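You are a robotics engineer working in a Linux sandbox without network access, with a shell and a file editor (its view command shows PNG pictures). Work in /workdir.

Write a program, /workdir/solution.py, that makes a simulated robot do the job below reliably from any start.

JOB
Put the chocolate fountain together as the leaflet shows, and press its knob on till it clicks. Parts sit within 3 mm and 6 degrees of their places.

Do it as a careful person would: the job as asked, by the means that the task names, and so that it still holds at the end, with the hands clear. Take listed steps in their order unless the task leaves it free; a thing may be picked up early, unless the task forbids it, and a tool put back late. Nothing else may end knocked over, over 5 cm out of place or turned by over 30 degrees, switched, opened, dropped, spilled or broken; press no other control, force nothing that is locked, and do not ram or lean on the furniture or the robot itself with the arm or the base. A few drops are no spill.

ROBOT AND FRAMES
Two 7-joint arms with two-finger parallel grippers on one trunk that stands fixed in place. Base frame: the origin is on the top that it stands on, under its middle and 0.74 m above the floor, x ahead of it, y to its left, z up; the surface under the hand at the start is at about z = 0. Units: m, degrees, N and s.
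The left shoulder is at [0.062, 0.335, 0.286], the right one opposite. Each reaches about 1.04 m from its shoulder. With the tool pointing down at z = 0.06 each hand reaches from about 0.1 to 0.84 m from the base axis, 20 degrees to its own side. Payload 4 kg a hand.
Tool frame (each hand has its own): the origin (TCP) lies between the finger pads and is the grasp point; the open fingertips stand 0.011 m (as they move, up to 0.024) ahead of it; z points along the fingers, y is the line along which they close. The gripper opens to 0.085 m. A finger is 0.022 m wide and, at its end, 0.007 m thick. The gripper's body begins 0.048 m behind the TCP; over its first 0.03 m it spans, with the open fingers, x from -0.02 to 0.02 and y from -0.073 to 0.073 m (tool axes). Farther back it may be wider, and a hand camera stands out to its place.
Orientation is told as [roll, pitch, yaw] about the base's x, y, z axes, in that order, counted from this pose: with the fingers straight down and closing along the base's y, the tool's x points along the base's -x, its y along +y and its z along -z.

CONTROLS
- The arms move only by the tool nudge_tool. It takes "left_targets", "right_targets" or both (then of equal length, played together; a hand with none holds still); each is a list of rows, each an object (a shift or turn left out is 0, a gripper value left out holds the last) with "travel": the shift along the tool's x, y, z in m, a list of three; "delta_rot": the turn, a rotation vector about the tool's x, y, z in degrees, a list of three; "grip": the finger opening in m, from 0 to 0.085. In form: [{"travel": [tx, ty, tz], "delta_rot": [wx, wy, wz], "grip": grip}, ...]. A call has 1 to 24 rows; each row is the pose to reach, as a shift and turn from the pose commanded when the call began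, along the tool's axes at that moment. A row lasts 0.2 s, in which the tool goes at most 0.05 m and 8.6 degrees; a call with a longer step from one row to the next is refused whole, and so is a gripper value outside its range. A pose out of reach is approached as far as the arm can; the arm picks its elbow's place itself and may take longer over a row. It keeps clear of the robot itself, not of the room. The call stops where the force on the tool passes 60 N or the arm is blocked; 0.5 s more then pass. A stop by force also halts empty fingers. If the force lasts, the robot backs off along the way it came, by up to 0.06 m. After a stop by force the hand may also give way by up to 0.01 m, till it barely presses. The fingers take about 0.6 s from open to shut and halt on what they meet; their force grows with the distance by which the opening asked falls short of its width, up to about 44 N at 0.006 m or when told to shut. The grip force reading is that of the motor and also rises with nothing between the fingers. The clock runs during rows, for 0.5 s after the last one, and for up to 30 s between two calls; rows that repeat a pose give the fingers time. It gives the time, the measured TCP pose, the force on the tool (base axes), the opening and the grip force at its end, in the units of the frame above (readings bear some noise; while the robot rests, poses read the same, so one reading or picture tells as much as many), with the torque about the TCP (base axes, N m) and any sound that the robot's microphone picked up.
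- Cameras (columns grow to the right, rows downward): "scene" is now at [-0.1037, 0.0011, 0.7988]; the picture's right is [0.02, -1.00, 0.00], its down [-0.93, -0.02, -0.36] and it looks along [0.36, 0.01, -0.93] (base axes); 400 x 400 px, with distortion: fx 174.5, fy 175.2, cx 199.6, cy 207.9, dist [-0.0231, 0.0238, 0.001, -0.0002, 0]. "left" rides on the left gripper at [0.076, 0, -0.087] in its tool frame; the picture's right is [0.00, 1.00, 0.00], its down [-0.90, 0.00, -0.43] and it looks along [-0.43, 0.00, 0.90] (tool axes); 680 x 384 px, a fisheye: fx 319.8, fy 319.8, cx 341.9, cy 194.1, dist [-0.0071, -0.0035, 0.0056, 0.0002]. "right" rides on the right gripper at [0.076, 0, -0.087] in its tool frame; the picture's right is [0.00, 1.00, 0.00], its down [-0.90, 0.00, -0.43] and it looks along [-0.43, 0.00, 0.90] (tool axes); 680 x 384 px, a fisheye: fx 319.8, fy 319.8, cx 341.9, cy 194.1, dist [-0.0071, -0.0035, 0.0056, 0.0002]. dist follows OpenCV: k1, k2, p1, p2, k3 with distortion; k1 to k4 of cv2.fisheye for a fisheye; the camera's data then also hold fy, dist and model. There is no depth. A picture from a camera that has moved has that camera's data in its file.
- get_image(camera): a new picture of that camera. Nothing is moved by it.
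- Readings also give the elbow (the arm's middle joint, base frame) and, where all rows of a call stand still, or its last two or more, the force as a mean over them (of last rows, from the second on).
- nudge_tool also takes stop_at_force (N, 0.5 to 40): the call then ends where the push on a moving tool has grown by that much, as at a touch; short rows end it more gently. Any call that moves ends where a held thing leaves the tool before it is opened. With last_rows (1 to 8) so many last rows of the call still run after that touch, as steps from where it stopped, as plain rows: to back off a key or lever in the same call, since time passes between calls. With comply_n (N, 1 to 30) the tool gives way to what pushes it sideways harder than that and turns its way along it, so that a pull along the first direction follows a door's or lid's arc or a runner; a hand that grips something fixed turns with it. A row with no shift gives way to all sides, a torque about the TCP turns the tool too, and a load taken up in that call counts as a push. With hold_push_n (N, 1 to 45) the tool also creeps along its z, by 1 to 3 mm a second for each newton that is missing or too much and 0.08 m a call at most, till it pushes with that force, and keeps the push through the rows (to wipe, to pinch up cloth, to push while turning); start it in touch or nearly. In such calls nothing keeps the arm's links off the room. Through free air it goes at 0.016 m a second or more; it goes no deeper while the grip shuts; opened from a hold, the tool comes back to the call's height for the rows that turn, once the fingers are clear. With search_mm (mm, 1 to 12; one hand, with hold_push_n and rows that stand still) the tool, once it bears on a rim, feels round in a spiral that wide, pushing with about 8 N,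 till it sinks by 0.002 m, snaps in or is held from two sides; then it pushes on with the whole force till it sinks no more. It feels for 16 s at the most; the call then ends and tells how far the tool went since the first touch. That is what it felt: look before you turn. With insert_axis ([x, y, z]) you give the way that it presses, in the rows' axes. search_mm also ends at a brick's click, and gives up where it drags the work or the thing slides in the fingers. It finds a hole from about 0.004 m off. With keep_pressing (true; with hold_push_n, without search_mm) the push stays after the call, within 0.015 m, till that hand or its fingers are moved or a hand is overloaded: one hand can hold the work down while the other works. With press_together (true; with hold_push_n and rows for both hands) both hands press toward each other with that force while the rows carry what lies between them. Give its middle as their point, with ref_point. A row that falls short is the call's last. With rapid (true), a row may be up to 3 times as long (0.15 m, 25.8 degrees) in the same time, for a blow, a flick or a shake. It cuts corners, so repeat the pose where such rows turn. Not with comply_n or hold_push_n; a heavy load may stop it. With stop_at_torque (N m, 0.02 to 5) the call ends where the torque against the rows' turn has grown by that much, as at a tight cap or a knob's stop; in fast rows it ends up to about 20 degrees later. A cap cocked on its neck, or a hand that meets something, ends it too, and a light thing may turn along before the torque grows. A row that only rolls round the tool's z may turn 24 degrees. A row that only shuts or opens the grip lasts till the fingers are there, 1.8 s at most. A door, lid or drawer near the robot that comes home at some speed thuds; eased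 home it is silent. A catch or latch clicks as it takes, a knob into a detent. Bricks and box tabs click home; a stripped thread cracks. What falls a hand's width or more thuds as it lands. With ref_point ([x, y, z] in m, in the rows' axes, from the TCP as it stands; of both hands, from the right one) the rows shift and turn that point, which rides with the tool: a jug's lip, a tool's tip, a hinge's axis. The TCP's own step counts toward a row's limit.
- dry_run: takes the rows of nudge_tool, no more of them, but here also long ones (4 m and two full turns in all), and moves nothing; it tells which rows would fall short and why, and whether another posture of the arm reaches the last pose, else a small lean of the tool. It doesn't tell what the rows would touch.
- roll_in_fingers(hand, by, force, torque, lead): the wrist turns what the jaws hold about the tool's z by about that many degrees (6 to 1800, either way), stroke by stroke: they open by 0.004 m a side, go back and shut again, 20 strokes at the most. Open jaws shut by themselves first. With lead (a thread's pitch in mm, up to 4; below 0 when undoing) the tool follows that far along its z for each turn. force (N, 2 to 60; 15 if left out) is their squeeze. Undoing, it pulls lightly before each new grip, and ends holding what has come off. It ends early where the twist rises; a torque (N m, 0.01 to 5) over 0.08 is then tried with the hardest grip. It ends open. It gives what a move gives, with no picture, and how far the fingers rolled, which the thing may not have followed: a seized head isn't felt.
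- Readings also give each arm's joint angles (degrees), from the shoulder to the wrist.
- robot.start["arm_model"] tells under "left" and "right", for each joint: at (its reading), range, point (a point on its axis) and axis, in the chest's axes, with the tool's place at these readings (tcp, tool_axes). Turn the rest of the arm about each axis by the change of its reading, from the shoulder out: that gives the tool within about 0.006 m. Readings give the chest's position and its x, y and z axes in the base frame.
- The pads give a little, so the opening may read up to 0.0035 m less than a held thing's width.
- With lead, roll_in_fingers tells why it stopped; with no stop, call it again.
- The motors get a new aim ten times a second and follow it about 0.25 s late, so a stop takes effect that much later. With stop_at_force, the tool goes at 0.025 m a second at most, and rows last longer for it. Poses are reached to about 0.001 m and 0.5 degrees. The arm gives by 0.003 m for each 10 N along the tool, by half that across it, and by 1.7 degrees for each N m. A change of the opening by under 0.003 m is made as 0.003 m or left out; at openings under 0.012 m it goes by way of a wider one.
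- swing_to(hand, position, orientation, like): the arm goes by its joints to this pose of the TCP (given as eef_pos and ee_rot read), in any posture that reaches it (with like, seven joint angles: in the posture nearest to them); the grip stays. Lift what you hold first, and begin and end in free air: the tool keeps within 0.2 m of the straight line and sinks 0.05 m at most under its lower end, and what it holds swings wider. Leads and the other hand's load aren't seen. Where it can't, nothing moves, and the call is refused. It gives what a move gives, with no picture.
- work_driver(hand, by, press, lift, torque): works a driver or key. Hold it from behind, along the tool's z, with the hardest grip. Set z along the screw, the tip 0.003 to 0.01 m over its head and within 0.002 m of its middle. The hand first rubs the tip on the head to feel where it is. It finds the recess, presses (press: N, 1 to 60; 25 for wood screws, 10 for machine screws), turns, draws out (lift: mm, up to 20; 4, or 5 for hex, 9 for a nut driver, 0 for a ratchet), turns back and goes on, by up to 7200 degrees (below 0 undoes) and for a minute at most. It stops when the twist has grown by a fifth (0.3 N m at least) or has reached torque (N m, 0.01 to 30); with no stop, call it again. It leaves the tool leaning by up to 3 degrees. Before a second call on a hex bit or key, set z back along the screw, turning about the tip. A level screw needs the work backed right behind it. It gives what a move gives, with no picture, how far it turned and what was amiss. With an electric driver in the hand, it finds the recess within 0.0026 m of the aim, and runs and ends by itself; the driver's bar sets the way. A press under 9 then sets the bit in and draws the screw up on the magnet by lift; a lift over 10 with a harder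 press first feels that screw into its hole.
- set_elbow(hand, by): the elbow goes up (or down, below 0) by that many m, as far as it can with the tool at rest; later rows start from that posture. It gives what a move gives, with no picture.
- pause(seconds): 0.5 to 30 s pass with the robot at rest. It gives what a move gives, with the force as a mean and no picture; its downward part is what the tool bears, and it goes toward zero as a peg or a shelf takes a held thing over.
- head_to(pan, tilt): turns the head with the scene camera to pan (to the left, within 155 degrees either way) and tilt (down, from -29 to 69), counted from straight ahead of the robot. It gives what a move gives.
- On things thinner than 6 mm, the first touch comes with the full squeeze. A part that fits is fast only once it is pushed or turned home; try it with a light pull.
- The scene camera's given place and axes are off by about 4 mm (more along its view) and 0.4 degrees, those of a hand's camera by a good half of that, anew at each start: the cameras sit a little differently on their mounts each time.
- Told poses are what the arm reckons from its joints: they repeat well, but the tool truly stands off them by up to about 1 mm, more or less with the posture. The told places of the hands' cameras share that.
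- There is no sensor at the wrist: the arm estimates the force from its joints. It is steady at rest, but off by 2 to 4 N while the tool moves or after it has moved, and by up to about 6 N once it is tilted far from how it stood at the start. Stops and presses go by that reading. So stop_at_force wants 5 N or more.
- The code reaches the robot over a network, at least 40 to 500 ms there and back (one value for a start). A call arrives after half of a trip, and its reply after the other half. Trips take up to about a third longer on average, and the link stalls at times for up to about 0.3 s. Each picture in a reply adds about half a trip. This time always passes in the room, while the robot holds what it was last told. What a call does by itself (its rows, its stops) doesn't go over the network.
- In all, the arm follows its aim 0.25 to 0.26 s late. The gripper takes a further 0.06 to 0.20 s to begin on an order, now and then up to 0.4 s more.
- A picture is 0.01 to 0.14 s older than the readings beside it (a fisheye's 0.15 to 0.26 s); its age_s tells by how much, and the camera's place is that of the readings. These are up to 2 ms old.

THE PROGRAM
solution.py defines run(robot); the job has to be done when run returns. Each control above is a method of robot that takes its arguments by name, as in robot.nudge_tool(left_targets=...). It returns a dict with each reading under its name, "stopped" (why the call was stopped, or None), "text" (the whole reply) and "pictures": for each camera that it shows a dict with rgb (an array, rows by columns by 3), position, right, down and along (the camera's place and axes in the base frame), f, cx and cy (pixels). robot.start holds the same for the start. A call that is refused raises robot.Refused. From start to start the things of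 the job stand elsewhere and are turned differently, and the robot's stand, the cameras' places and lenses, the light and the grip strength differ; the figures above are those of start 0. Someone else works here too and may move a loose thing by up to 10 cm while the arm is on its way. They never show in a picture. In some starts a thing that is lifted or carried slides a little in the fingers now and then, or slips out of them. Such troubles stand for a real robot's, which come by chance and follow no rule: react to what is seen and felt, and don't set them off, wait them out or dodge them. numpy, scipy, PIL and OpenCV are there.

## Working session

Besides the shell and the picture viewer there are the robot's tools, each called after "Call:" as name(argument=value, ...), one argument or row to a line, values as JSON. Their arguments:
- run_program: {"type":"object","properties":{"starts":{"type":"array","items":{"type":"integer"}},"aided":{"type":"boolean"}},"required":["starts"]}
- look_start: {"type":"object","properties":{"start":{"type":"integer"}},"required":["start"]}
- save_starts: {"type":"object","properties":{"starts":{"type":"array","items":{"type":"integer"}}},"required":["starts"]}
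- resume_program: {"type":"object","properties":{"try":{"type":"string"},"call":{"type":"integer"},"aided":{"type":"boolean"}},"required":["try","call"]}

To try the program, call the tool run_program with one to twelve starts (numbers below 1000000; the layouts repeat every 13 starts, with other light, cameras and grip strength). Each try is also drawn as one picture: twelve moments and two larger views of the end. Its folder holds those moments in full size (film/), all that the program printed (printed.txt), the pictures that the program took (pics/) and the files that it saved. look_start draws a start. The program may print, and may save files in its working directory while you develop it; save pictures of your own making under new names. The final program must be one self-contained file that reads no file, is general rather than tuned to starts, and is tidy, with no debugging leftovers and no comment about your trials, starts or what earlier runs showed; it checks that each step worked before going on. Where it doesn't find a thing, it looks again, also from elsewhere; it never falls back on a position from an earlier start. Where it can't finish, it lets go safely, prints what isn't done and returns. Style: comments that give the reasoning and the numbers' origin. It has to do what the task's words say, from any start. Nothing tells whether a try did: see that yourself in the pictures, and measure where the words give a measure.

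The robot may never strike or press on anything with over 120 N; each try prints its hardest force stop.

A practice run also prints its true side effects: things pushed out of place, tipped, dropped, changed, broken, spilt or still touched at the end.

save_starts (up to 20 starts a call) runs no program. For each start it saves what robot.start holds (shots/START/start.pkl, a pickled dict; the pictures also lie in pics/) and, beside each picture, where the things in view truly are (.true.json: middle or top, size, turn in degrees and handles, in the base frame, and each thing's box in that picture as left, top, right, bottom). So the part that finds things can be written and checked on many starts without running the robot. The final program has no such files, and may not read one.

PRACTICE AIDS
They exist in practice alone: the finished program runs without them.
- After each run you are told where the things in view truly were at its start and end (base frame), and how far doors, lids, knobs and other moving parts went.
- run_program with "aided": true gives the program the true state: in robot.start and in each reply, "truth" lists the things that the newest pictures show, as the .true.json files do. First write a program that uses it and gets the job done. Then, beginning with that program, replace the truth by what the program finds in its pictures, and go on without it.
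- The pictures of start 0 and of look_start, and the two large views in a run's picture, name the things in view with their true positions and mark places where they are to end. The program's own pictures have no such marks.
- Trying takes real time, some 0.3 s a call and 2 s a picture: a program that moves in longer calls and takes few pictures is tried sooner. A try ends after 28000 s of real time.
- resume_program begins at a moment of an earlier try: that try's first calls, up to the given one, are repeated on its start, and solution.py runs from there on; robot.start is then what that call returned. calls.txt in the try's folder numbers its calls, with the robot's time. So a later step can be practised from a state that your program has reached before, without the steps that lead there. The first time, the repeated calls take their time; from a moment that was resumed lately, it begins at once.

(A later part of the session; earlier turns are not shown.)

Call:
run_program(
  starts=[0,2,3,5,7,8,9,10,11,12,13,16],
  aided=true,
)

```text
start 0: the program crashed; ended at 53 s after 36 calls; force stops 0; side effects: none; picture: runs/009_start0/film.png
truly, at the start (base frame, m): chocolate fountain base middle [0.225, 0.023, 0.056], turned -108.0 degrees; orange seal ring middle [0.155, 0.197, 0.015], turned -90.0 degrees; fountain basin middle [0.235, 0.352, 0.026], turned -90.0 degrees; auger middle [0.305, 0.197, 0.105], turned -90.0 degrees; fountain column middle [0.23, 0.197, 0.095], turned -90.0 degrees; spacer ring middle [0.155, -0.153, 0.021], turned -90.0 degrees; large tier middle [0.283, -0.188, 0.028], turned -90.0 degrees; spacer ring middle [0.155, -0.219, 0.021], turned -90.0 degrees; middle tier middle [0.295, -0.318, 0.028],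 turned -90.0 degrees; spacer ring middle [0.155, -0.285, 0.021], turned -90.0 degrees; small tier middle [0.227, -0.39, 0.028], turned -90.0 degrees; fountain crown middle [0.155, -0.353, 0.024], turned -90.0 degrees; auger knob middle [0.21, -0.288, 0.022], turned -90.0 degrees; leaflet middle [0.526, 0.033, 0.133], turned -84.0 degrees; checked napkin middle [0.498, -0.354, 0.022], its own corners [[0.587, -0.297, 0.001], [0.525, -0.405, 0.001], [0.519, -0.43, 0.001], [0.391, -0.235, 0.001]], 26% lying open; tiers board middle [0.235, -0.278, 0.005], turned -90.0 degrees
truly, at the end (base frame, m): chocolate fountain base middle [0.225, 0.023, 0.056], turned -108.0 degrees; orange seal ring middle [0.155, 0.197, 0.015], turned -90.0 degrees; fountain basin middle [0.235, 0.352, 0.026], turned -90.0 degrees; auger middle [0.305, 0.197, 0.105], turned -90.0 degrees; fountain column middle [0.23, 0.197, 0.095], turned -90.0 degrees; spacer ring middle [0.155, -0.153, 0.021], turned -90.0 degrees; large tier middle [0.283, -0.188, 0.028], turned -90.0 degrees; spacer ring middle [0.155, -0.219, 0.021], turned -90.0 degrees; middle tier middle [0.295, -0.318, 0.028], turned -90.0 degrees; spacer ring middle [0.155, -0.285, 0.021], turned -90.0 degrees; small tier middle [0.227, -0.39, 0.028], turned -90.0 degrees; fountain crown middle [0.155, -0.353, 0.024], turned -90.0 degrees; auger knob middle [0.21, -0.288, 0.022], turned -90.0 degrees; basin board middle [0.235, 0.302, 0.018], turned -90.0 degrees; tiers board middle [0.235, -0.278, 0.005], turned -90.0 degrees; yellow t-shirt middle [0.513, 0.391, 0.032], its own corners (two of the hem, then the upper outer ends) [[0.434, 0.387, 0.001], [0.506, 0.395, 0.001], [0.562, 0.293, 0.001], [0.459, 0.468, 0.001]], the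 middle of its top edge [0.597, 0.369, 0.005], 21% lying open
Traceback (most recent call last):
  File "solution.py", line 1054, in run
    task()
    ~~~~^^
  File "solution.py", line 862, in do
    self.survey(0)
    ~~~~~~~~~~~^^^
  File "solution.py", line 1072, in <lambda>
    new = lambda *a, **k: fn(old, *a, **k)
                          ~~^^^^^^^^^^^^^^
  File "solution.py", line 1110, in _
    D.job = s; D.route = None; D.seen = {}; log('SURVEY', a); n = D.n; old(s, *a); log('  views', D.n - n, [np.r_[x.mount[:3] * 1000, np.degrees(x.mount[3:])] for x in s.arms])
                                                                       ~~~^^^^^^^
  File "solution.py", line 898, in survey
    calibrate(self.arms, views, self.find(views, loose, 0.002))
                                ~~~~~~~~~^^^^^^^^^^^^^^^^^^^^^
  File "solution.py", line 915, in find
    found += [part] * (score > SEEN)
             ~~~~~~~^~~~~~~~~~~~~~~~
TypeError: can't multiply sequence by non-int of type 'numpy.bool'

start 2: the program crashed; ended at 57 s after 36 calls; force stops 0; side effects: none; picture: runs/009_start2/film.png
truly, at the start (base frame, m): chocolate fountain base middle [0.217, 0.015, 0.056], turned -113.0 degrees; orange seal ring middle [0.155, 0.197, 0.015], turned -90.0 degrees; fountain basin middle [0.235, 0.352, 0.026], turned -90.0 degrees; auger middle [0.305, 0.197, 0.105], turned -90.0 degrees; fountain column middle [0.23, 0.197, 0.095], turned -90.0 degrees; spacer ring middle [0.155, -0.153, 0.021], turned -90.0 degrees; large tier middle [0.283, -0.188, 0.028], turned -90.0 degrees; spacer ring middle [0.155, -0.219, 0.021], turned -90.0 degrees; middle tier middle [0.295, -0.318, 0.028], turned -90.0 degrees; spacer ring middle [0.155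, -0.285, 0.021], turned -90.0 degrees; small tier middle [0.227, -0.39, 0.028], turned -90.0 degrees; fountain crown middle [0.155, -0.353, 0.024], turned -90.0 degrees; auger knob middle [0.21, -0.288, 0.022], turned -90.0 degrees; leaflet middle [0.553, -0.003, 0.133], turned -88.0 degrees; checked napkin middle [0.498, -0.354, 0.022], its own corners [[0.587, -0.296, 0.001], [0.525, -0.405, 0.001], [0.519, -0.43, 0.001], [0.391, -0.235, 0.001]], 26% lying open; tiers board middle [0.235, -0.278, 0.005], turned -90.0 degrees
truly, at the end (base frame, m): chocolate fountain base middle [0.217, 0.015, 0.056], turned -113.0 degrees; orange seal ring middle [0.155, 0.197, 0.015], turned -90.0 degrees; fountain basin middle [0.235, 0.352, 0.026], turned -90.0 degrees; auger middle [0.305, 0.197, 0.105], turned -90.0 degrees; fountain column middle [0.23, 0.197, 0.095], turned -90.0 degrees; spacer ring middle [0.155, -0.153, 0.021], turned -90.0 degrees; large tier middle [0.283, -0.188, 0.028], turned -90.0 degrees; spacer ring middle [0.155, -0.219, 0.021], turned -90.0 degrees; middle tier middle [0.295, -0.318, 0.028], turned -90.0 degrees; spacer ring middle [0.155, -0.285, 0.021], turned -90.0 degrees; small tier middle [0.227, -0.39, 0.028], turned -90.0 degrees; fountain crown middle [0.155, -0.353, 0.024], turned -90.0 degrees; auger knob middle [0.21, -0.288, 0.022], turned -90.0 degrees; basin board middle [0.235, 0.302, 0.018], turned -90.0 degrees; tiers board middle [0.235, -0.278, 0.005], turned -90.0 degrees; yellow t-shirt middle [0.513, 0.391, 0.032], its own corners (two of the hem, then the upper outer ends) [[0.434, 0.387, 0.001], [0.506, 0.395, 0.001], [0.562, 0.293, 0.001], [0.458, 0.468, 0.001]], the middle of its top edge [0.597, 0.369, 0.005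], 21% lying open
Traceback (most recent call last):
  File "solution.py", line 1054, in run
    task()
    ~~~~^^
  File "solution.py", line 862, in do
    self.survey(0)
    ~~~~~~~~~~~^^^
  File "solution.py", line 1072, in <lambda>
    new = lambda *a, **k: fn(old, *a, **k)
                          ~~^^^^^^^^^^^^^^
  File "solution.py", line 1110, in _
    D.job = s; D.route = None; D.seen = {}; log('SURVEY', a); n = D.n; old(s, *a); log('  views', D.n - n, [np.r_[x.mount[:3] * 1000, np.degrees(x.mount[3:])] for x in s.arms])
                                                                       ~~~^^^^^^^
  File "solution.py", line 898, in survey
    calibrate(self.arms, views, self.find(views, loose, 0.002))
                                ~~~~~~~~~^^^^^^^^^^^^^^^^^^^^^
  File "solution.py", line 915, in find
    found += [part] * (score > SEEN)
             ~~~~~~~^~~~~~~~~~~~~~~~
TypeError: can't multiply sequence by non-int of type 'numpy.bool'

start 3: the program crashed; ended at 58 s after 36 calls; force stops 0; side effects: none; picture: runs/009_start3/film.png
truly, at the start (base frame, m): chocolate fountain base middle [0.201, 0.028, 0.056], turned -75.0 degrees; orange seal ring middle [0.155, 0.197, 0.015], turned -90.0 degrees; fountain basin middle [0.235, 0.352, 0.026], turned -90.0 degrees; auger middle [0.305, 0.197, 0.105], turned -90.0 degrees; fountain column middle [0.23, 0.197, 0.095], turned -90.0 degrees; spacer ring middle [0.155, -0.153, 0.021], turned -90.0 degrees; large tier middle [0.283, -0.188, 0.028], turned -90.0 degrees; spacer ring middle [0.155, -0.219, 0.021], turned -90.0 degrees; middle tier middle [0.295, -0.318, 0.028], turned -90.0 degrees; spacer ring middle [0.155, -0.285, 0.021], turned -90.0 degrees; small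 tier middle [0.227, -0.39, 0.028], turned -90.0 degrees; fountain crown middle [0.155, -0.353, 0.024], turned -90.0 degrees; auger knob middle [0.21, -0.288, 0.022], turned -90.0 degrees; leaflet middle [0.521, 0.021, 0.133], turned -96.0 degrees; tiers board middle [0.235, -0.278, 0.005], turned -90.0 degrees; checked napkin middle [0.498, -0.354, 0.022], its own corners [[0.587, -0.297, 0.001], [0.525, -0.405, 0.001], [0.519, -0.43, 0.001], [0.391, -0.235, 0.001]], 26% lying open
truly, at the end (base frame, m): chocolate fountain base middle [0.201, 0.028, 0.056], turned -75.0 degrees; orange seal ring middle [0.155, 0.197, 0.015], turned -90.0 degrees; fountain basin middle [0.235, 0.352, 0.026], turned -90.0 degrees; auger middle [0.305, 0.197, 0.105], turned -90.0 degrees; fountain column middle [0.23, 0.197, 0.095], turned -90.0 degrees; spacer ring middle [0.155, -0.153, 0.021], turned -90.0 degrees; large tier middle [0.283, -0.188, 0.028], turned -90.0 degrees; spacer ring middle [0.155, -0.219, 0.021], turned -90.0 degrees; middle tier middle [0.295, -0.318, 0.028], turned -90.0 degrees; spacer ring middle [0.155, -0.285, 0.021], turned -90.0 degrees; small tier middle [0.227, -0.39, 0.028], turned -90.0 degrees; fountain crown middle [0.155, -0.353, 0.024], turned -90.0 degrees; auger knob middle [0.21, -0.288, 0.022], turned -90.0 degrees; basin board middle [0.235, 0.302, 0.018], turned -90.0 degrees; tiers board middle [0.235, -0.278, 0.005], turned -90.0 degrees; yellow t-shirt middle [0.513, 0.391, 0.032], its own corners (two of the hem, then the upper outer ends) [[0.434, 0.387, 0.001], [0.506, 0.395, 0.001], [0.562, 0.293, 0.001], [0.459, 0.468, 0.001]], the middle of its top edge [0.597, 0.369, 0.005], 21% lying open
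Traceback (most recent call last):
  File "solution.py", line 1054, in run
    task()
    ~~~~^^
  File "solution.py", line 862, in do
    self.survey(0)
    ~~~~~~~~~~~^^^
  File "solution.py", line 1072, in <lambda>
    new = lambda *a, **k: fn(old, *a, **k)
                          ~~^^^^^^^^^^^^^^
  File "solution.py", line 1110, in _
    D.job = s; D.route = None; D.seen = {}; log('SURVEY', a); n = D.n; old(s, *a); log('  views', D.n - n, [np.r_[x.mount[:3] * 1000, np.degrees(x.mount[3:])] for x in s.arms])
                                                                       ~~~^^^^^^^
  File "solution.py", line 898, in survey
    calibrate(self.arms, views, self.find(views, loose, 0.002))
                                ~~~~~~~~~^^^^^^^^^^^^^^^^^^^^^
  File "solution.py", line 915, in find
    found += [part] * (score > SEEN)
             ~~~~~~~^~~~~~~~~~~~~~~~
TypeError: can't multiply sequence by non-int of type 'numpy.bool'

start 5: the program crashed; ended at 68 s after 36 calls; force stops 0; side effects: none; picture: runs/009_start5/film.png
truly, at the start (base frame, m): chocolate fountain base middle [0.19, 0.012, 0.056], turned -103.0 degrees; orange seal ring middle [0.155, 0.197, 0.015], turned -90.0 degrees; fountain basin middle [0.235, 0.352, 0.026], turned -90.0 degrees; auger middle [0.305, 0.197, 0.105], turned -90.0 degrees; fountain column middle [0.23, 0.197, 0.095], turned -90.0 degrees; spacer ring middle [0.155, -0.153, 0.021], turned -90.0 degrees; large tier middle [0.283, -0.188, 0.028], turned -90.0 degrees; spacer ring middle [0.155, -0.219, 0.021], turned -90.0 degrees; middle tier middle [0.295, -0.318, 0.028], turned -90.0 degrees; spacer ring middle [0.155, -0.285, 0.021], turned -90.0 degrees; small tier middle [0.227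, -0.39, 0.028], turned -90.0 degrees; fountain crown middle [0.155, -0.353, 0.024], turned -90.0 degrees; auger knob middle [0.21, -0.288, 0.022], turned -90.0 degrees; leaflet middle [0.543, -0.007, 0.133], turned -90.0 degrees; checked napkin middle [0.498, -0.354, 0.022], its own corners [[0.587, -0.296, 0.001], [0.525, -0.405, 0.001], [0.519, -0.43, 0.001], [0.391, -0.235, 0.001]], 26% lying open; tiers board middle [0.235, -0.278, 0.005], turned -90.0 degrees
truly, at the end (base frame, m): chocolate fountain base middle [0.19, 0.012, 0.056], turned -103.0 degrees; orange seal ring middle [0.155, 0.197, 0.015], turned -90.0 degrees; fountain basin middle [0.235, 0.352, 0.026], turned -90.0 degrees; auger middle [0.305, 0.197, 0.105], turned -90.0 degrees; fountain column middle [0.23, 0.197, 0.095], turned -90.0 degrees; spacer ring middle [0.155, -0.153, 0.021], turned -90.0 degrees; large tier middle [0.283, -0.188, 0.028], turned -90.0 degrees; spacer ring middle [0.155, -0.219, 0.021], turned -90.0 degrees; middle tier middle [0.295, -0.318, 0.028], turned -90.0 degrees; spacer ring middle [0.155, -0.285, 0.021], turned -90.0 degrees; small tier middle [0.227, -0.39, 0.028], turned -90.0 degrees; fountain crown middle [0.155, -0.353, 0.024], turned -90.0 degrees; auger knob middle [0.21, -0.288, 0.022], turned -90.0 degrees; basin board middle [0.235, 0.302, 0.018], turned -90.0 degrees; tiers board middle [0.235, -0.278, 0.005], turned -90.0 degrees; yellow t-shirt middle [0.513, 0.391, 0.032], its own corners (two of the hem, then the upper outer ends) [[0.434, 0.387, 0.001], [0.506, 0.395, 0.001], [0.562, 0.293, 0.001], [0.458, 0.468, 0.001]], the middle of its top edge [0.597, 0.369, 0.005], 21% lying open
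Traceback (most recent call last):
  File "solution.py", line 1054, in run
    task()
    ~~~~^^
  File "solution.py", line 862, in do
    self.survey(0)
    ~~~~~~~~~~~^^^
  File "solution.py", line 1072, in <lambda>
    new = lambda *a, **k: fn(old, *a, **k)
                          ~~^^^^^^^^^^^^^^
  File "solution.py", line 1110, in _
    D.job = s; D.route = None; D.seen = {}; log('SURVEY', a); n = D.n; old(s, *a); log('  views', D.n - n, [np.r_[x.mount[:3] * 1000, np.degrees(x.mount[3:])] for x in s.arms])
                                                                       ~~~^^^^^^^
  File "solution.py", line 898, in survey
    calibrate(self.arms, views, self.find(views, loose, 0.002))
                                ~~~~~~~~~^^^^^^^^^^^^^^^^^^^^^
  File "solution.py", line 915, in find
    found += [part] * (score > SEEN)
             ~~~~~~~^~~~~~~~~~~~~~~~
TypeError: can't multiply sequence by non-int of type 'numpy.bool'

start 7: the program crashed; ended at 73 s after 36 calls; force stops 0; side effects: none; picture: runs/009_start7/film.png
truly, at the start (base frame, m): chocolate fountain base middle [0.204, 0.018, 0.056], turned -113.0 degrees; orange seal ring middle [0.155, 0.197, 0.015], turned -90.0 degrees; fountain basin middle [0.235, 0.352, 0.026], turned -90.0 degrees; auger middle [0.305, 0.197, 0.105], turned -90.0 degrees; fountain column middle [0.23, 0.197, 0.095], turned -90.0 degrees; spacer ring middle [0.155, -0.153, 0.021], turned -90.0 degrees; large tier middle [0.283, -0.188, 0.028], turned -90.0 degrees; spacer ring middle [0.155, -0.219, 0.021], turned -90.0 degrees; middle tier middle [0.295, -0.318, 0.028], turned -90.0 degrees; spacer ring middle [0.155, -0.285, 0.021], turned -90.0 degrees; small tier middle [0.227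, -0.39, 0.028], turned -90.0 degrees; fountain crown middle [0.155, -0.353, 0.024], turned -90.0 degrees; auger knob middle [0.21, -0.288, 0.022], turned -90.0 degrees; leaflet middle [0.525, 0.017, 0.133], turned -89.0 degrees; tiers board middle [0.235, -0.278, 0.005], turned -90.0 degrees; checked napkin middle [0.498, -0.354, 0.022], its own corners [[0.587, -0.296, 0.001], [0.525, -0.405, 0.001], [0.519, -0.43, 0.001], [0.391, -0.235, 0.001]], 26% lying open
truly, at the end (base frame, m): chocolate fountain base middle [0.204, 0.018, 0.056], turned -113.0 degrees; orange seal ring middle [0.155, 0.197, 0.015], turned -90.0 degrees; fountain basin middle [0.235, 0.352, 0.026], turned -90.0 degrees; auger middle [0.305, 0.197, 0.105], turned -90.0 degrees; fountain column middle [0.23, 0.197, 0.095], turned -90.0 degrees; spacer ring middle [0.155, -0.153, 0.021], turned -90.0 degrees; large tier middle [0.283, -0.188, 0.028], turned -90.0 degrees; spacer ring middle [0.155, -0.219, 0.021], turned -90.0 degrees; middle tier middle [0.295, -0.318, 0.028], turned -90.0 degrees; spacer ring middle [0.155, -0.285, 0.021], turned -90.0 degrees; small tier middle [0.227, -0.39, 0.028], turned -90.0 degrees; fountain crown middle [0.155, -0.353, 0.024], turned -90.0 degrees; auger knob middle [0.21, -0.288, 0.022], turned -90.0 degrees; basin board middle [0.235, 0.302, 0.018], turned -90.0 degrees; tiers board middle [0.235, -0.278, 0.005], turned -90.0 degrees; yellow t-shirt middle [0.513, 0.391, 0.032], its own corners (two of the hem, then the upper outer ends) [[0.434, 0.387, 0.001], [0.506, 0.395, 0.001], [0.562, 0.293, 0.001], [0.458, 0.468, 0.001]], the middle of its top edge [0.597, 0.369, 0.005], 21% lying open
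Traceback (most recent call last):
  File "solution.py", line 1054, in run
    task()
    ~~~~^^
  File "solution.py", line 862, in do
    self.survey(0)
    ~~~~~~~~~~~^^^
  File "solution.py", line 1072, in <lambda>
    new = lambda *a, **k: fn(old, *a, **k)
                          ~~^^^^^^^^^^^^^^
  File "solution.py", line 1110, in _
    D.job = s; D.route = None; D.seen = {}; log('SURVEY', a); n = D.n; old(s, *a); log('  views', D.n - n, [np.r_[x.mount[:3] * 1000, np.degrees(x.mount[3:])] for x in s.arms])
                                                                       ~~~^^^^^^^
  File "solution.py", line 898, in survey
    calibrate(self.arms, views, self.find(views, loose, 0.002))
                                ~~~~~~~~~^^^^^^^^^^^^^^^^^^^^^
  File "solution.py", line 915, in find
    found += [part] * (score > SEEN)
             ~~~~~~~^~~~~~~~~~~~~~~~
TypeError: can't multiply sequence by non-int of type 'numpy.bool'

start 8: the program crashed; ended at 66 s after 36 calls; force stops 0; side effects: none; picture: runs/009_start8/film.png
truly, at the start (base frame, m): chocolate fountain base middle [0.185, 0.001, 0.056], turned -73.0 degrees; orange seal ring middle [0.155, 0.197, 0.015], turned -90.0 degrees; fountain basin middle [0.235, 0.352, 0.026], turned -90.0 degrees; auger middle [0.305, 0.197, 0.105], turned -90.0 degrees; fountain column middle [0.23, 0.197, 0.095], turned -90.0 degrees; spacer ring middle [0.155, -0.153, 0.021], turned -90.0 degrees; large tier middle [0.283, -0.188, 0.028], turned -90.0 degrees; spacer ring middle [0.155, -0.219, 0.021], turned -90.0 degrees; middle tier middle [0.295, -0.318, 0.028], turned -90.0 degrees; spacer ring middle [0.155, -0.285, 0.021], turned -90.0 degrees; small tier middle [0.227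, -0.39, 0.028], turned -90.0 degrees; fountain crown middle [0.155, -0.353, 0.024], turned -90.0 degrees; auger knob middle [0.21, -0.288, 0.022], turned -90.0 degrees; leaflet middle [0.523, 0.031, 0.133], turned -87.0 degrees; tiers board middle [0.235, -0.278, 0.005], turned -90.0 degrees; checked napkin middle [0.498, -0.354, 0.022], its own corners [[0.587, -0.296, 0.001], [0.525, -0.405, 0.001], [0.519, -0.43, 0.001], [0.391, -0.235, 0.001]], 26% lying open
truly, at the end (base frame, m): chocolate fountain base middle [0.185, 0.001, 0.056], turned -73.0 degrees; orange seal ring middle [0.155, 0.197, 0.015], turned -90.0 degrees; fountain basin middle [0.235, 0.352, 0.026], turned -90.0 degrees; auger middle [0.305, 0.197, 0.105], turned -90.0 degrees; fountain column middle [0.23, 0.197, 0.095], turned -90.0 degrees; spacer ring middle [0.155, -0.153, 0.021], turned -90.0 degrees; large tier middle [0.283, -0.188, 0.028], turned -90.0 degrees; spacer ring middle [0.155, -0.219, 0.021], turned -90.0 degrees; middle tier middle [0.295, -0.318, 0.028], turned -90.0 degrees; spacer ring middle [0.155, -0.285, 0.021], turned -90.0 degrees; small tier middle [0.227, -0.39, 0.028], turned -90.0 degrees; fountain crown middle [0.155, -0.353, 0.024], turned -90.0 degrees; auger knob middle [0.21, -0.288, 0.022], turned -90.0 degrees; basin board middle [0.235, 0.302, 0.018], turned -90.0 degrees; tiers board middle [0.235, -0.278, 0.005], turned -90.0 degrees; yellow t-shirt middle [0.513, 0.391, 0.032], its own corners (two of the hem, then the upper outer ends) [[0.434, 0.387, 0.001], [0.506, 0.395, 0.001], [0.562, 0.293, 0.001], [0.458, 0.468, 0.001]], the middle of its top edge [0.597, 0.369, 0.005], 21% lying open
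Traceback (most recent call last):
  File "solution.py", line 1054, in run
    task()
    ~~~~^^
  File "solution.py", line 862, in do
    self.survey(0)
    ~~~~~~~~~~~^^^
  File "solution.py", line 1072, in <lambda>
    new = lambda *a, **k: fn(old, *a, **k)
                          ~~^^^^^^^^^^^^^^
  File "solution.py", line 1110, in _
    D.job = s; D.route = None; D.seen = {}; log('SURVEY', a); n = D.n; old(s, *a); log('  views', D.n - n, [np.r_[x.mount[:3] * 1000, np.degrees(x.mount[3:])] for x in s.arms])
                                                                       ~~~^^^^^^^
  File "solution.py", line 898, in survey
    calibrate(self.arms, views, self.find(views, loose, 0.002))
                                ~~~~~~~~~^^^^^^^^^^^^^^^^^^^^^
  File "solution.py", line 915, in find
    found += [part] * (score > SEEN)
             ~~~~~~~^~~~~~~~~~~~~~~~
TypeError: can't multiply sequence by non-int of type 'numpy.bool'

start 9: the program crashed; ended at 54 s after 36 calls; force stops 0; side effects: none; picture: runs/009_start9/film.png
truly, at the start (base frame, m): chocolate fountain base middle [0.211, 0.002, 0.056], turned -83.0 degrees; orange seal ring middle [0.155, 0.197, 0.015], turned -90.0 degrees; fountain basin middle [0.235, 0.352, 0.026], turned -90.0 degrees; auger middle [0.305, 0.197, 0.105], turned -90.0 degrees; fountain column middle [0.23, 0.197, 0.095], turned -90.0 degrees; spacer ring middle [0.155, -0.153, 0.021], turned -90.0 degrees; large tier middle [0.283, -0.188, 0.028], turned -90.0 degrees; spacer ring middle [0.155, -0.219, 0.021], turned -90.0 degrees; middle tier middle [0.295, -0.318, 0.028], turned -90.0 degrees; spacer ring middle [0.155, -0.285, 0.021], turned -90.0 degrees; small tier middle [0.227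, -0.39, 0.028], turned -90.0 degrees; fountain crown middle [0.155, -0.353, 0.024], turned -90.0 degrees; auger knob middle [0.21, -0.288, 0.022], turned -90.0 degrees; leaflet middle [0.521, 0.035, 0.133], turned -94.0 degrees; checked napkin middle [0.498, -0.354, 0.022], its own corners [[0.587, -0.297, 0.001], [0.525, -0.405, 0.001], [0.519, -0.43, 0.001], [0.391, -0.235, 0.001]], 26% lying open; tiers board middle [0.235, -0.278, 0.005], turned -90.0 degrees
truly, at the end (base frame, m): chocolate fountain base middle [0.211, 0.002, 0.056], turned -83.0 degrees; orange seal ring middle [0.155, 0.197, 0.015], turned -90.0 degrees; fountain basin middle [0.235, 0.352, 0.026], turned -90.0 degrees; auger middle [0.305, 0.197, 0.105], turned -90.0 degrees; fountain column middle [0.23, 0.197, 0.095], turned -90.0 degrees; spacer ring middle [0.155, -0.153, 0.021], turned -90.0 degrees; large tier middle [0.283, -0.188, 0.028], turned -90.0 degrees; spacer ring middle [0.155, -0.219, 0.021], turned -90.0 degrees; middle tier middle [0.295, -0.318, 0.028], turned -90.0 degrees; spacer ring middle [0.155, -0.285, 0.021], turned -90.0 degrees; small tier middle [0.227, -0.39, 0.028], turned -90.0 degrees; fountain crown middle [0.155, -0.353, 0.024], turned -90.0 degrees; auger knob middle [0.21, -0.288, 0.022], turned -90.0 degrees; basin board middle [0.235, 0.302, 0.018], turned -90.0 degrees; tiers board middle [0.235, -0.278, 0.005], turned -90.0 degrees; yellow t-shirt middle [0.513, 0.391, 0.032], its own corners (two of the hem, then the upper outer ends) [[0.434, 0.387, 0.001], [0.506, 0.395, 0.001], [0.562, 0.293, 0.001], [0.459, 0.468, 0.001]], the middle of its top edge [0.597, 0.369, 0.005], 21% lying open
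Traceback (most recent call last):
  File "solution.py", line 1054, in run
    task()
    ~~~~^^
  File "solution.py", line 862, in do
    self.survey(0)
    ~~~~~~~~~~~^^^
  File "solution.py", line 1072, in <lambda>
    new = lambda *a, **k: fn(old, *a, **k)
                          ~~^^^^^^^^^^^^^^
  File "solution.py", line 1110, in _
    D.job = s; D.route = None; D.seen = {}; log('SURVEY', a); n = D.n; old(s, *a); log('  views', D.n - n, [np.r_[x.mount[:3] * 1000, np.degrees(x.mount[3:])] for x in s.arms])
                                                                       ~~~^^^^^^^
  File "solution.py", line 898, in survey
    calibrate(self.arms, views, self.find(views, loose, 0.002))
                                ~~~~~~~~~^^^^^^^^^^^^^^^^^^^^^
  File "solution.py", line 915, in find
    found += [part] * (score > SEEN)
             ~~~~~~~^~~~~~~~~~~~~~~~
TypeError: can't multiply sequence by non-int of type 'numpy.bool'

start 10: the program crashed; ended at 63 s after 36 calls; force stops 0; side effects: none; picture: runs/009_start10/film.png
truly, at the start (base frame, m): chocolate fountain base middle [0.191, -0.003, 0.056], turned -77.0 degrees; orange seal ring middle [0.155, 0.197, 0.015], turned -90.0 degrees; fountain basin middle [0.235, 0.352, 0.026], turned -90.0 degrees; auger middle [0.305, 0.197, 0.105], turned -90.0 degrees; fountain column middle [0.23, 0.197, 0.095], turned -90.0 degrees; spacer ring middle [0.155, -0.153, 0.021], turned -90.0 degrees; large tier middle [0.283, -0.188, 0.028], turned -90.0 degrees; spacer ring middle [0.155, -0.219, 0.021], turned -90.0 degrees; middle tier middle [0.295, -0.318, 0.028], turned -90.0 degrees; spacer ring middle [0.155, -0.285, 0.021], turned -90.0 degrees; small tier middle [0.227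, -0.39, 0.028], turned -90.0 degrees; fountain crown middle [0.155, -0.353, 0.024], turned -90.0 degrees; auger knob middle [0.21, -0.288, 0.022], turned -90.0 degrees; leaflet middle [0.547, -0.015, 0.133], turned -88.0 degrees; tiers board middle [0.235, -0.278, 0.005], turned -90.0 degrees; checked napkin middle [0.498, -0.354, 0.022], its own corners [[0.587, -0.296, 0.001], [0.525, -0.405, 0.001], [0.519, -0.43, 0.001], [0.391, -0.235, 0.001]], 26% lying open
truly, at the end (base frame, m): chocolate fountain base middle [0.191, -0.003, 0.056], turned -77.0 degrees; orange seal ring middle [0.155, 0.197, 0.015], turned -90.0 degrees; fountain basin middle [0.235, 0.352, 0.026], turned -90.0 degrees; auger middle [0.305, 0.197, 0.105], turned -90.0 degrees; fountain column middle [0.23, 0.197, 0.095], turned -90.0 degrees; spacer ring middle [0.155, -0.153, 0.021], turned -90.0 degrees; large tier middle [0.283, -0.188, 0.028], turned -90.0 degrees; spacer ring middle [0.155, -0.219, 0.021], turned -90.0 degrees; middle tier middle [0.295, -0.318, 0.028], turned -90.0 degrees; spacer ring middle [0.155, -0.285, 0.021], turned -90.0 degrees; small tier middle [0.227, -0.39, 0.028], turned -90.0 degrees; fountain crown middle [0.155, -0.353, 0.024], turned -90.0 degrees; auger knob middle [0.21, -0.288, 0.022], turned -90.0 degrees; basin board middle [0.235, 0.302, 0.018], turned -90.0 degrees; tiers board middle [0.235, -0.278, 0.005], turned -90.0 degrees; yellow t-shirt middle [0.513, 0.391, 0.032], its own corners (two of the hem, then the upper outer ends) [[0.434, 0.387, 0.001], [0.506, 0.395, 0.001], [0.562, 0.293, 0.001], [0.458, 0.468, 0.001]], the middle of its top edge [0.597, 0.369, 0.005], 21% lying open
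Traceback (most recent call last):
  File "solution.py", line 1054, in run
    task()
    ~~~~^^
  File "solution.py", line 862, in do
    self.survey(0)
    ~~~~~~~~~~~^^^
  File "solution.py", line 1072, in <lambda>
    new = lambda *a, **k: fn(old, *a, **k)
                          ~~^^^^^^^^^^^^^^
  File "solution.py", line 1110, in _
    D.job = s; D.route = None; D.seen = {}; log('SURVEY', a); n = D.n; old(s, *a); log('  views', D.n - n, [np.r_[x.mount[:3] * 1000, np.degrees(x.mount[3:])] for x in s.arms])
                                                                       ~~~^^^^^^^
  File "solution.py", line 898, in survey
    calibrate(self.arms, views, self.find(views, loose, 0.002))
                                ~~~~~~~~~^^^^^^^^^^^^^^^^^^^^^
  File "solution.py", line 915, in find
    found += [part] * (score > SEEN)
             ~~~~~~~^~~~~~~~~~~~~~~~
TypeError: can't multiply sequence by non-int of type 'numpy.bool'

start 11: the program crashed; ended at 57 s after 36 calls; force stops 0; side effects: none; picture: runs/009_start11/film.png
truly, at the start (base frame, m): chocolate fountain base middle [0.218, 0.014, 0.056], turned -92.0 degrees; orange seal ring middle [0.155, 0.197, 0.015], turned -90.0 degrees; fountain basin middle [0.235, 0.352, 0.026], turned -90.0 degrees; auger middle [0.305, 0.197, 0.105], turned -90.0 degrees; fountain column middle [0.23, 0.197, 0.095], turned -90.0 degrees; spacer ring middle [0.155, -0.153, 0.021], turned -90.0 degrees; large tier middle [0.283, -0.188, 0.028], turned -90.0 degrees; spacer ring middle [0.155, -0.219, 0.021], turned -90.0 degrees; middle tier middle [0.295, -0.318, 0.028], turned -90.0 degrees; spacer ring middle [0.155, -0.285, 0.021], turned -90.0 degrees; small tier middle [0.227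, -0.39, 0.028], turned -90.0 degrees; fountain crown middle [0.155, -0.353, 0.024], turned -90.0 degrees; auger knob middle [0.21, -0.288, 0.022], turned -90.0 degrees; leaflet middle [0.523, 0.023, 0.133], turned -87.0 degrees; checked napkin middle [0.498, -0.354, 0.022], its own corners [[0.587, -0.296, 0.001], [0.525, -0.405, 0.001], [0.519, -0.43, 0.001], [0.391, -0.235, 0.001]], 26% lying open; tiers board middle [0.235, -0.278, 0.005], turned -90.0 degrees
truly, at the end (base frame, m): chocolate fountain base middle [0.218, 0.014, 0.056], turned -92.0 degrees; orange seal ring middle [0.155, 0.197, 0.015], turned -90.0 degrees; fountain basin middle [0.235, 0.352, 0.026], turned -90.0 degrees; auger middle [0.305, 0.197, 0.105], turned -90.0 degrees; fountain column middle [0.23, 0.197, 0.095], turned -90.0 degrees; spacer ring middle [0.155, -0.153, 0.021], turned -90.0 degrees; large tier middle [0.283, -0.188, 0.028], turned -90.0 degrees; spacer ring middle [0.155, -0.219, 0.021], turned -90.0 degrees; middle tier middle [0.295, -0.318, 0.028], turned -90.0 degrees; spacer ring middle [0.155, -0.285, 0.021], turned -90.0 degrees; small tier middle [0.227, -0.39, 0.028], turned -90.0 degrees; fountain crown middle [0.155, -0.353, 0.024], turned -90.0 degrees; auger knob middle [0.21, -0.288, 0.022], turned -90.0 degrees; basin board middle [0.235, 0.302, 0.018], turned -90.0 degrees; tiers board middle [0.235, -0.278, 0.005], turned -90.0 degrees; yellow t-shirt middle [0.513, 0.391, 0.032], its own corners (two of the hem, then the upper outer ends) [[0.434, 0.387, 0.001], [0.506, 0.395, 0.001], [0.562, 0.293, 0.001], [0.458, 0.468, 0.001]], the middle of its top edge [0.597, 0.369, 0.005], 21% lying open
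Traceback (most recent call last):
  File "solution.py", line 1054, in run
    task()
    ~~~~^^
  File "solution.py", line 862, in do
    self.survey(0)
    ~~~~~~~~~~~^^^
  File "solution.py", line 1072, in <lambda>
    new = lambda *a, **k: fn(old, *a, **k)
                          ~~^^^^^^^^^^^^^^
  File "solution.py", line 1110, in _
    D.job = s; D.route = None; D.seen = {}; log('SURVEY', a); n = D.n; old(s, *a); log('  views', D.n - n, [np.r_[x.mount[:3] * 1000, np.degrees(x.mount[3:])] for x in s.arms])
                                                                       ~~~^^^^^^^
  File "solution.py", line 898, in survey
    calibrate(self.arms, views, self.find(views, loose, 0.002))
                                ~~~~~~~~~^^^^^^^^^^^^^^^^^^^^^
  File "solution.py", line 915, in find
    found += [part] * (score > SEEN)
             ~~~~~~~^~~~~~~~~~~~~~~~
TypeError: can't multiply sequence by non-int of type 'numpy.bool'

start 12: the program crashed; ended at 56 s after 36 calls; force stops 0; side effects: none; picture: runs/009_start12/film.png
truly, at the start (base frame, m): chocolate fountain base middle [0.186, 0.019, 0.056], turned -90.0 degrees; orange seal ring middle [0.155, 0.197, 0.015], turned -90.0 degrees; fountain basin middle [0.235, 0.352, 0.026], turned -90.0 degrees; auger middle [0.305, 0.197, 0.105], turned -90.0 degrees; fountain column middle [0.23, 0.197, 0.095], turned -90.0 degrees; spacer ring middle [0.155, -0.153, 0.021], turned -90.0 degrees; large tier middle [0.283, -0.188, 0.028], turned -90.0 degrees; spacer ring middle [0.155, -0.219, 0.021], turned -90.0 degrees; middle tier middle [0.295, -0.318, 0.028], turned -90.0 degrees; spacer ring middle [0.155, -0.285, 0.021], turned -90.0 degrees; small tier middle [0.227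, -0.39, 0.028], turned -90.0 degrees; fountain crown middle [0.155, -0.353, 0.024], turned -90.0 degrees; auger knob middle [0.21, -0.288, 0.022], turned -90.0 degrees; leaflet middle [0.538, 0.023, 0.133], turned -84.0 degrees; checked napkin middle [0.498, -0.354, 0.022], its own corners [[0.587, -0.297, 0.001], [0.525, -0.405, 0.001], [0.519, -0.43, 0.001], [0.391, -0.235, 0.001]], 26% lying open; tiers board middle [0.235, -0.278, 0.005], turned -90.0 degrees
truly, at the end (base frame, m): chocolate fountain base middle [0.186, 0.019, 0.056], turned -90.0 degrees; orange seal ring middle [0.155, 0.197, 0.015], turned -90.0 degrees; fountain basin middle [0.235, 0.352, 0.026], turned -90.0 degrees; auger middle [0.305, 0.197, 0.105], turned -90.0 degrees; fountain column middle [0.23, 0.197, 0.095], turned -90.0 degrees; spacer ring middle [0.155, -0.153, 0.021], turned -90.0 degrees; large tier middle [0.283, -0.188, 0.028], turned -90.0 degrees; spacer ring middle [0.155, -0.219, 0.021], turned -90.0 degrees; middle tier middle [0.295, -0.318, 0.028], turned -90.0 degrees; spacer ring middle [0.155, -0.285, 0.021], turned -90.0 degrees; small tier middle [0.227, -0.39, 0.028], turned -90.0 degrees; fountain crown middle [0.155, -0.353, 0.024], turned -90.0 degrees; auger knob middle [0.21, -0.288, 0.022], turned -90.0 degrees; basin board middle [0.235, 0.302, 0.018], turned -90.0 degrees; tiers board middle [0.235, -0.278, 0.005], turned -90.0 degrees; yellow t-shirt middle [0.513, 0.391, 0.032], its own corners (two of the hem, then the upper outer ends) [[0.434, 0.387, 0.001], [0.506, 0.395, 0.001], [0.562, 0.293, 0.001], [0.459, 0.468, 0.001]], the middle of its top edge [0.597, 0.369, 0.005], 21% lying open
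Traceback (most recent call last):
  File "solution.py", line 1054, in run
    task()
    ~~~~^^
  File "solution.py", line 862, in do
    self.survey(0)
    ~~~~~~~~~~~^^^
  File "solution.py", line 1072, in <lambda>
    new = lambda *a, **k: fn(old, *a, **k)
                          ~~^^^^^^^^^^^^^^
  File "solution.py", line 1110, in _
    D.job = s; D.route = None; D.seen = {}; log('SURVEY', a); n = D.n; old(s, *a); log('  views', D.n - n, [np.r_[x.mount[:3] * 1000, np.degrees(x.mount[3:])] for x in s.arms])
                                                                       ~~~^^^^^^^
  File "solution.py", line 898, in survey
    calibrate(self.arms, views, self.find(views, loose, 0.002))
                                ~~~~~~~~~^^^^^^^^^^^^^^^^^^^^^
  File "solution.py", line 915, in find
    found += [part] * (score > SEEN)
             ~~~~~~~^~~~~~~~~~~~~~~~
TypeError: can't multiply sequence by non-int of type 'numpy.bool'

start 13: the program crashed; ended at 63 s after 36 calls; force stops 0; side effects: none; picture: runs/009_start13/film.png
truly, at the start (base frame, m): chocolate fountain base middle [0.225, 0.023, 0.056], turned -108.0 degrees; orange seal ring middle [0.155, 0.197, 0.015], turned -90.0 degrees; fountain basin middle [0.235, 0.352, 0.026], turned -90.0 degrees; auger middle [0.305, 0.197, 0.105], turned -90.0 degrees; fountain column middle [0.23, 0.197, 0.095], turned -90.0 degrees; spacer ring middle [0.155, -0.153, 0.021], turned -90.0 degrees; large tier middle [0.283, -0.188, 0.028], turned -90.0 degrees; spacer ring middle [0.155, -0.219, 0.021], turned -90.0 degrees; middle tier middle [0.295, -0.318, 0.028], turned -90.0 degrees; spacer ring middle [0.155, -0.285, 0.021], turned -90.0 degrees; small tier middle [0.227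, -0.39, 0.028], turned -90.0 degrees; fountain crown middle [0.155, -0.353, 0.024], turned -90.0 degrees; auger knob middle [0.21, -0.288, 0.022], turned -90.0 degrees; leaflet middle [0.526, 0.033, 0.133], turned -84.0 degrees; checked napkin middle [0.498, -0.354, 0.022], its own corners [[0.587, -0.297, 0.001], [0.525, -0.405, 0.001], [0.519, -0.43, 0.001], [0.391, -0.235, 0.001]], 26% lying open; tiers board middle [0.235, -0.278, 0.005], turned -90.0 degrees
truly, at the end (base frame, m): chocolate fountain base middle [0.225, 0.023, 0.056], turned -108.0 degrees; orange seal ring middle [0.155, 0.197, 0.015], turned -90.0 degrees; fountain basin middle [0.235, 0.352, 0.026], turned -90.0 degrees; auger middle [0.305, 0.197, 0.105], turned -90.0 degrees; fountain column middle [0.23, 0.197, 0.095], turned -90.0 degrees; spacer ring middle [0.155, -0.153, 0.021], turned -90.0 degrees; large tier middle [0.283, -0.188, 0.028], turned -90.0 degrees; spacer ring middle [0.155, -0.219, 0.021], turned -90.0 degrees; middle tier middle [0.295, -0.318, 0.028], turned -90.0 degrees; spacer ring middle [0.155, -0.285, 0.021], turned -90.0 degrees; small tier middle [0.227, -0.39, 0.028], turned -90.0 degrees; fountain crown middle [0.155, -0.353, 0.024], turned -90.0 degrees; auger knob middle [0.21, -0.288, 0.022], turned -90.0 degrees; basin board middle [0.235, 0.302, 0.018], turned -90.0 degrees; tiers board middle [0.235, -0.278, 0.005], turned -90.0 degrees; yellow t-shirt middle [0.513, 0.391, 0.032], its own corners (two of the hem, then the upper outer ends) [[0.434, 0.387, 0.001], [0.506, 0.395, 0.001], [0.562, 0.293, 0.001], [0.459, 0.468, 0.001]], the middle of its top edge [0.597, 0.369, 0.005], 21% lying open
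Traceback (most recent call last):
  File "solution.py", line 1054, in run
    task()
    ~~~~^^
  File "solution.py", line 862, in do
    self.survey(0)
    ~~~~~~~~~~~^^^
  File "solution.py", line 1072, in <lambda>
    new = lambda *a, **k: fn(old, *a, **k)
                          ~~^^^^^^^^^^^^^^
  File "solution.py", line 1110, in _
    D.job = s; D.route = None; D.seen = {}; log('SURVEY', a); n = D.n; old(s, *a); log('  views', D.n - n, [np.r_[x.mount[:3] * 1000, np.degrees(x.mount[3:])] for x in s.arms])
                                                                       ~~~^^^^^^^
  File "solution.py", line 898, in survey
    calibrate(self.arms, views, self.find(views, loose, 0.002))
                                ~~~~~~~~~^^^^^^^^^^^^^^^^^^^^^
  File "solution.py", line 915, in find
    found += [part] * (score > SEEN)
             ~~~~~~~^~~~~~~~~~~~~~~~
TypeError: can't multiply sequence by non-int of type 'numpy.bool'

start 16: the program crashed; ended at 59 s after 36 calls; force stops 0; side effects: none; picture: runs/009_start16/film.png
truly, at the start (base frame, m): chocolate fountain base middle [0.201, 0.028, 0.056], turned -75.0 degrees; orange seal ring middle [0.155, 0.197, 0.015], turned -90.0 degrees; fountain basin middle [0.235, 0.352, 0.026], turned -90.0 degrees; auger middle [0.305, 0.197, 0.105], turned -90.0 degrees; fountain column middle [0.23, 0.197, 0.095], turned -90.0 degrees; spacer ring middle [0.155, -0.153, 0.021], turned -90.0 degrees; large tier middle [0.283, -0.188, 0.028], turned -90.0 degrees; spacer ring middle [0.155, -0.219, 0.021], turned -90.0 degrees; middle tier middle [0.295, -0.318, 0.028], turned -90.0 degrees; spacer ring middle [0.155, -0.285, 0.021], turned -90.0 degrees; small tier middle [0.227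, -0.39, 0.028], turned -90.0 degrees; fountain crown middle [0.155, -0.353, 0.024], turned -90.0 degrees; auger knob middle [0.21, -0.288, 0.022], turned -90.0 degrees; leaflet middle [0.521, 0.021, 0.133], turned -96.0 degrees; tiers board middle [0.235, -0.278, 0.005], turned -90.0 degrees; checked napkin middle [0.498, -0.354, 0.022], its own corners [[0.587, -0.297, 0.001], [0.525, -0.405, 0.001], [0.519, -0.43, 0.001], [0.391, -0.235, 0.001]], 26% lying open
truly, at the end (base frame, m): chocolate fountain base middle [0.201, 0.028, 0.056], turned -75.0 degrees; orange seal ring middle [0.155, 0.197, 0.015], turned -90.0 degrees; fountain basin middle [0.235, 0.352, 0.026], turned -90.0 degrees; auger middle [0.305, 0.197, 0.105], turned -90.0 degrees; fountain column middle [0.23, 0.197, 0.095], turned -90.0 degrees; spacer ring middle [0.155, -0.153, 0.021], turned -90.0 degrees; large tier middle [0.283, -0.188, 0.028], turned -90.0 degrees; spacer ring middle [0.155, -0.219, 0.021], turned -90.0 degrees; middle tier middle [0.295, -0.318, 0.028], turned -90.0 degrees; spacer ring middle [0.155, -0.285, 0.021], turned -90.0 degrees; small tier middle [0.227, -0.39, 0.028], turned -90.0 degrees; fountain crown middle [0.155, -0.353, 0.024], turned -90.0 degrees; auger knob middle [0.21, -0.288, 0.022], turned -90.0 degrees; basin board middle [0.235, 0.302, 0.018], turned -90.0 degrees; tiers board middle [0.235, -0.278, 0.005], turned -90.0 degrees; yellow t-shirt middle [0.513, 0.391, 0.032], its own corners (two of the hem, then the upper outer ends) [[0.434, 0.387, 0.001], [0.506, 0.395, 0.001], [0.562, 0.293, 0.001], [0.459, 0.468, 0.001]], the middle of its top edge [0.597, 0.369, 0.005], 21% lying open
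Traceback (most recent call last):
  File "solution.py", line 1054, in run
    task()
    ~~~~^^
  File "solution.py", line 862, in do
    self.survey(0)
    ~~~~~~~~~~~^^^
  File "solution.py", line 1072, in <lambda>
    new = lambda *a, **k: fn(old, *a, **k)
                          ~~^^^^^^^^^^^^^^
  File "solution.py", line 1110, in _
    D.job = s; D.route = None; D.seen = {}; log('SURVEY', a); n = D.n; old(s, *a); log('  views', D.n - n, [np.r_[x.mount[:3] * 1000, np.degrees(x.mount[3:])] for x in s.arms])
                                                                       ~~~^^^^^^^
  File "solution.py", line 898, in survey
    calibrate(self.arms, views, self.find(views, loose, 0.002))
                                ~~~~~~~~~^^^^^^^^^^^^^^^^^^^^^
  File "solution.py", line 915, in find
    found += [part] * (score > SEEN)
             ~~~~~~~^~~~~~~~~~~~~~~~
TypeError: can't multiply sequence by non-int of type 'numpy.bool'
```

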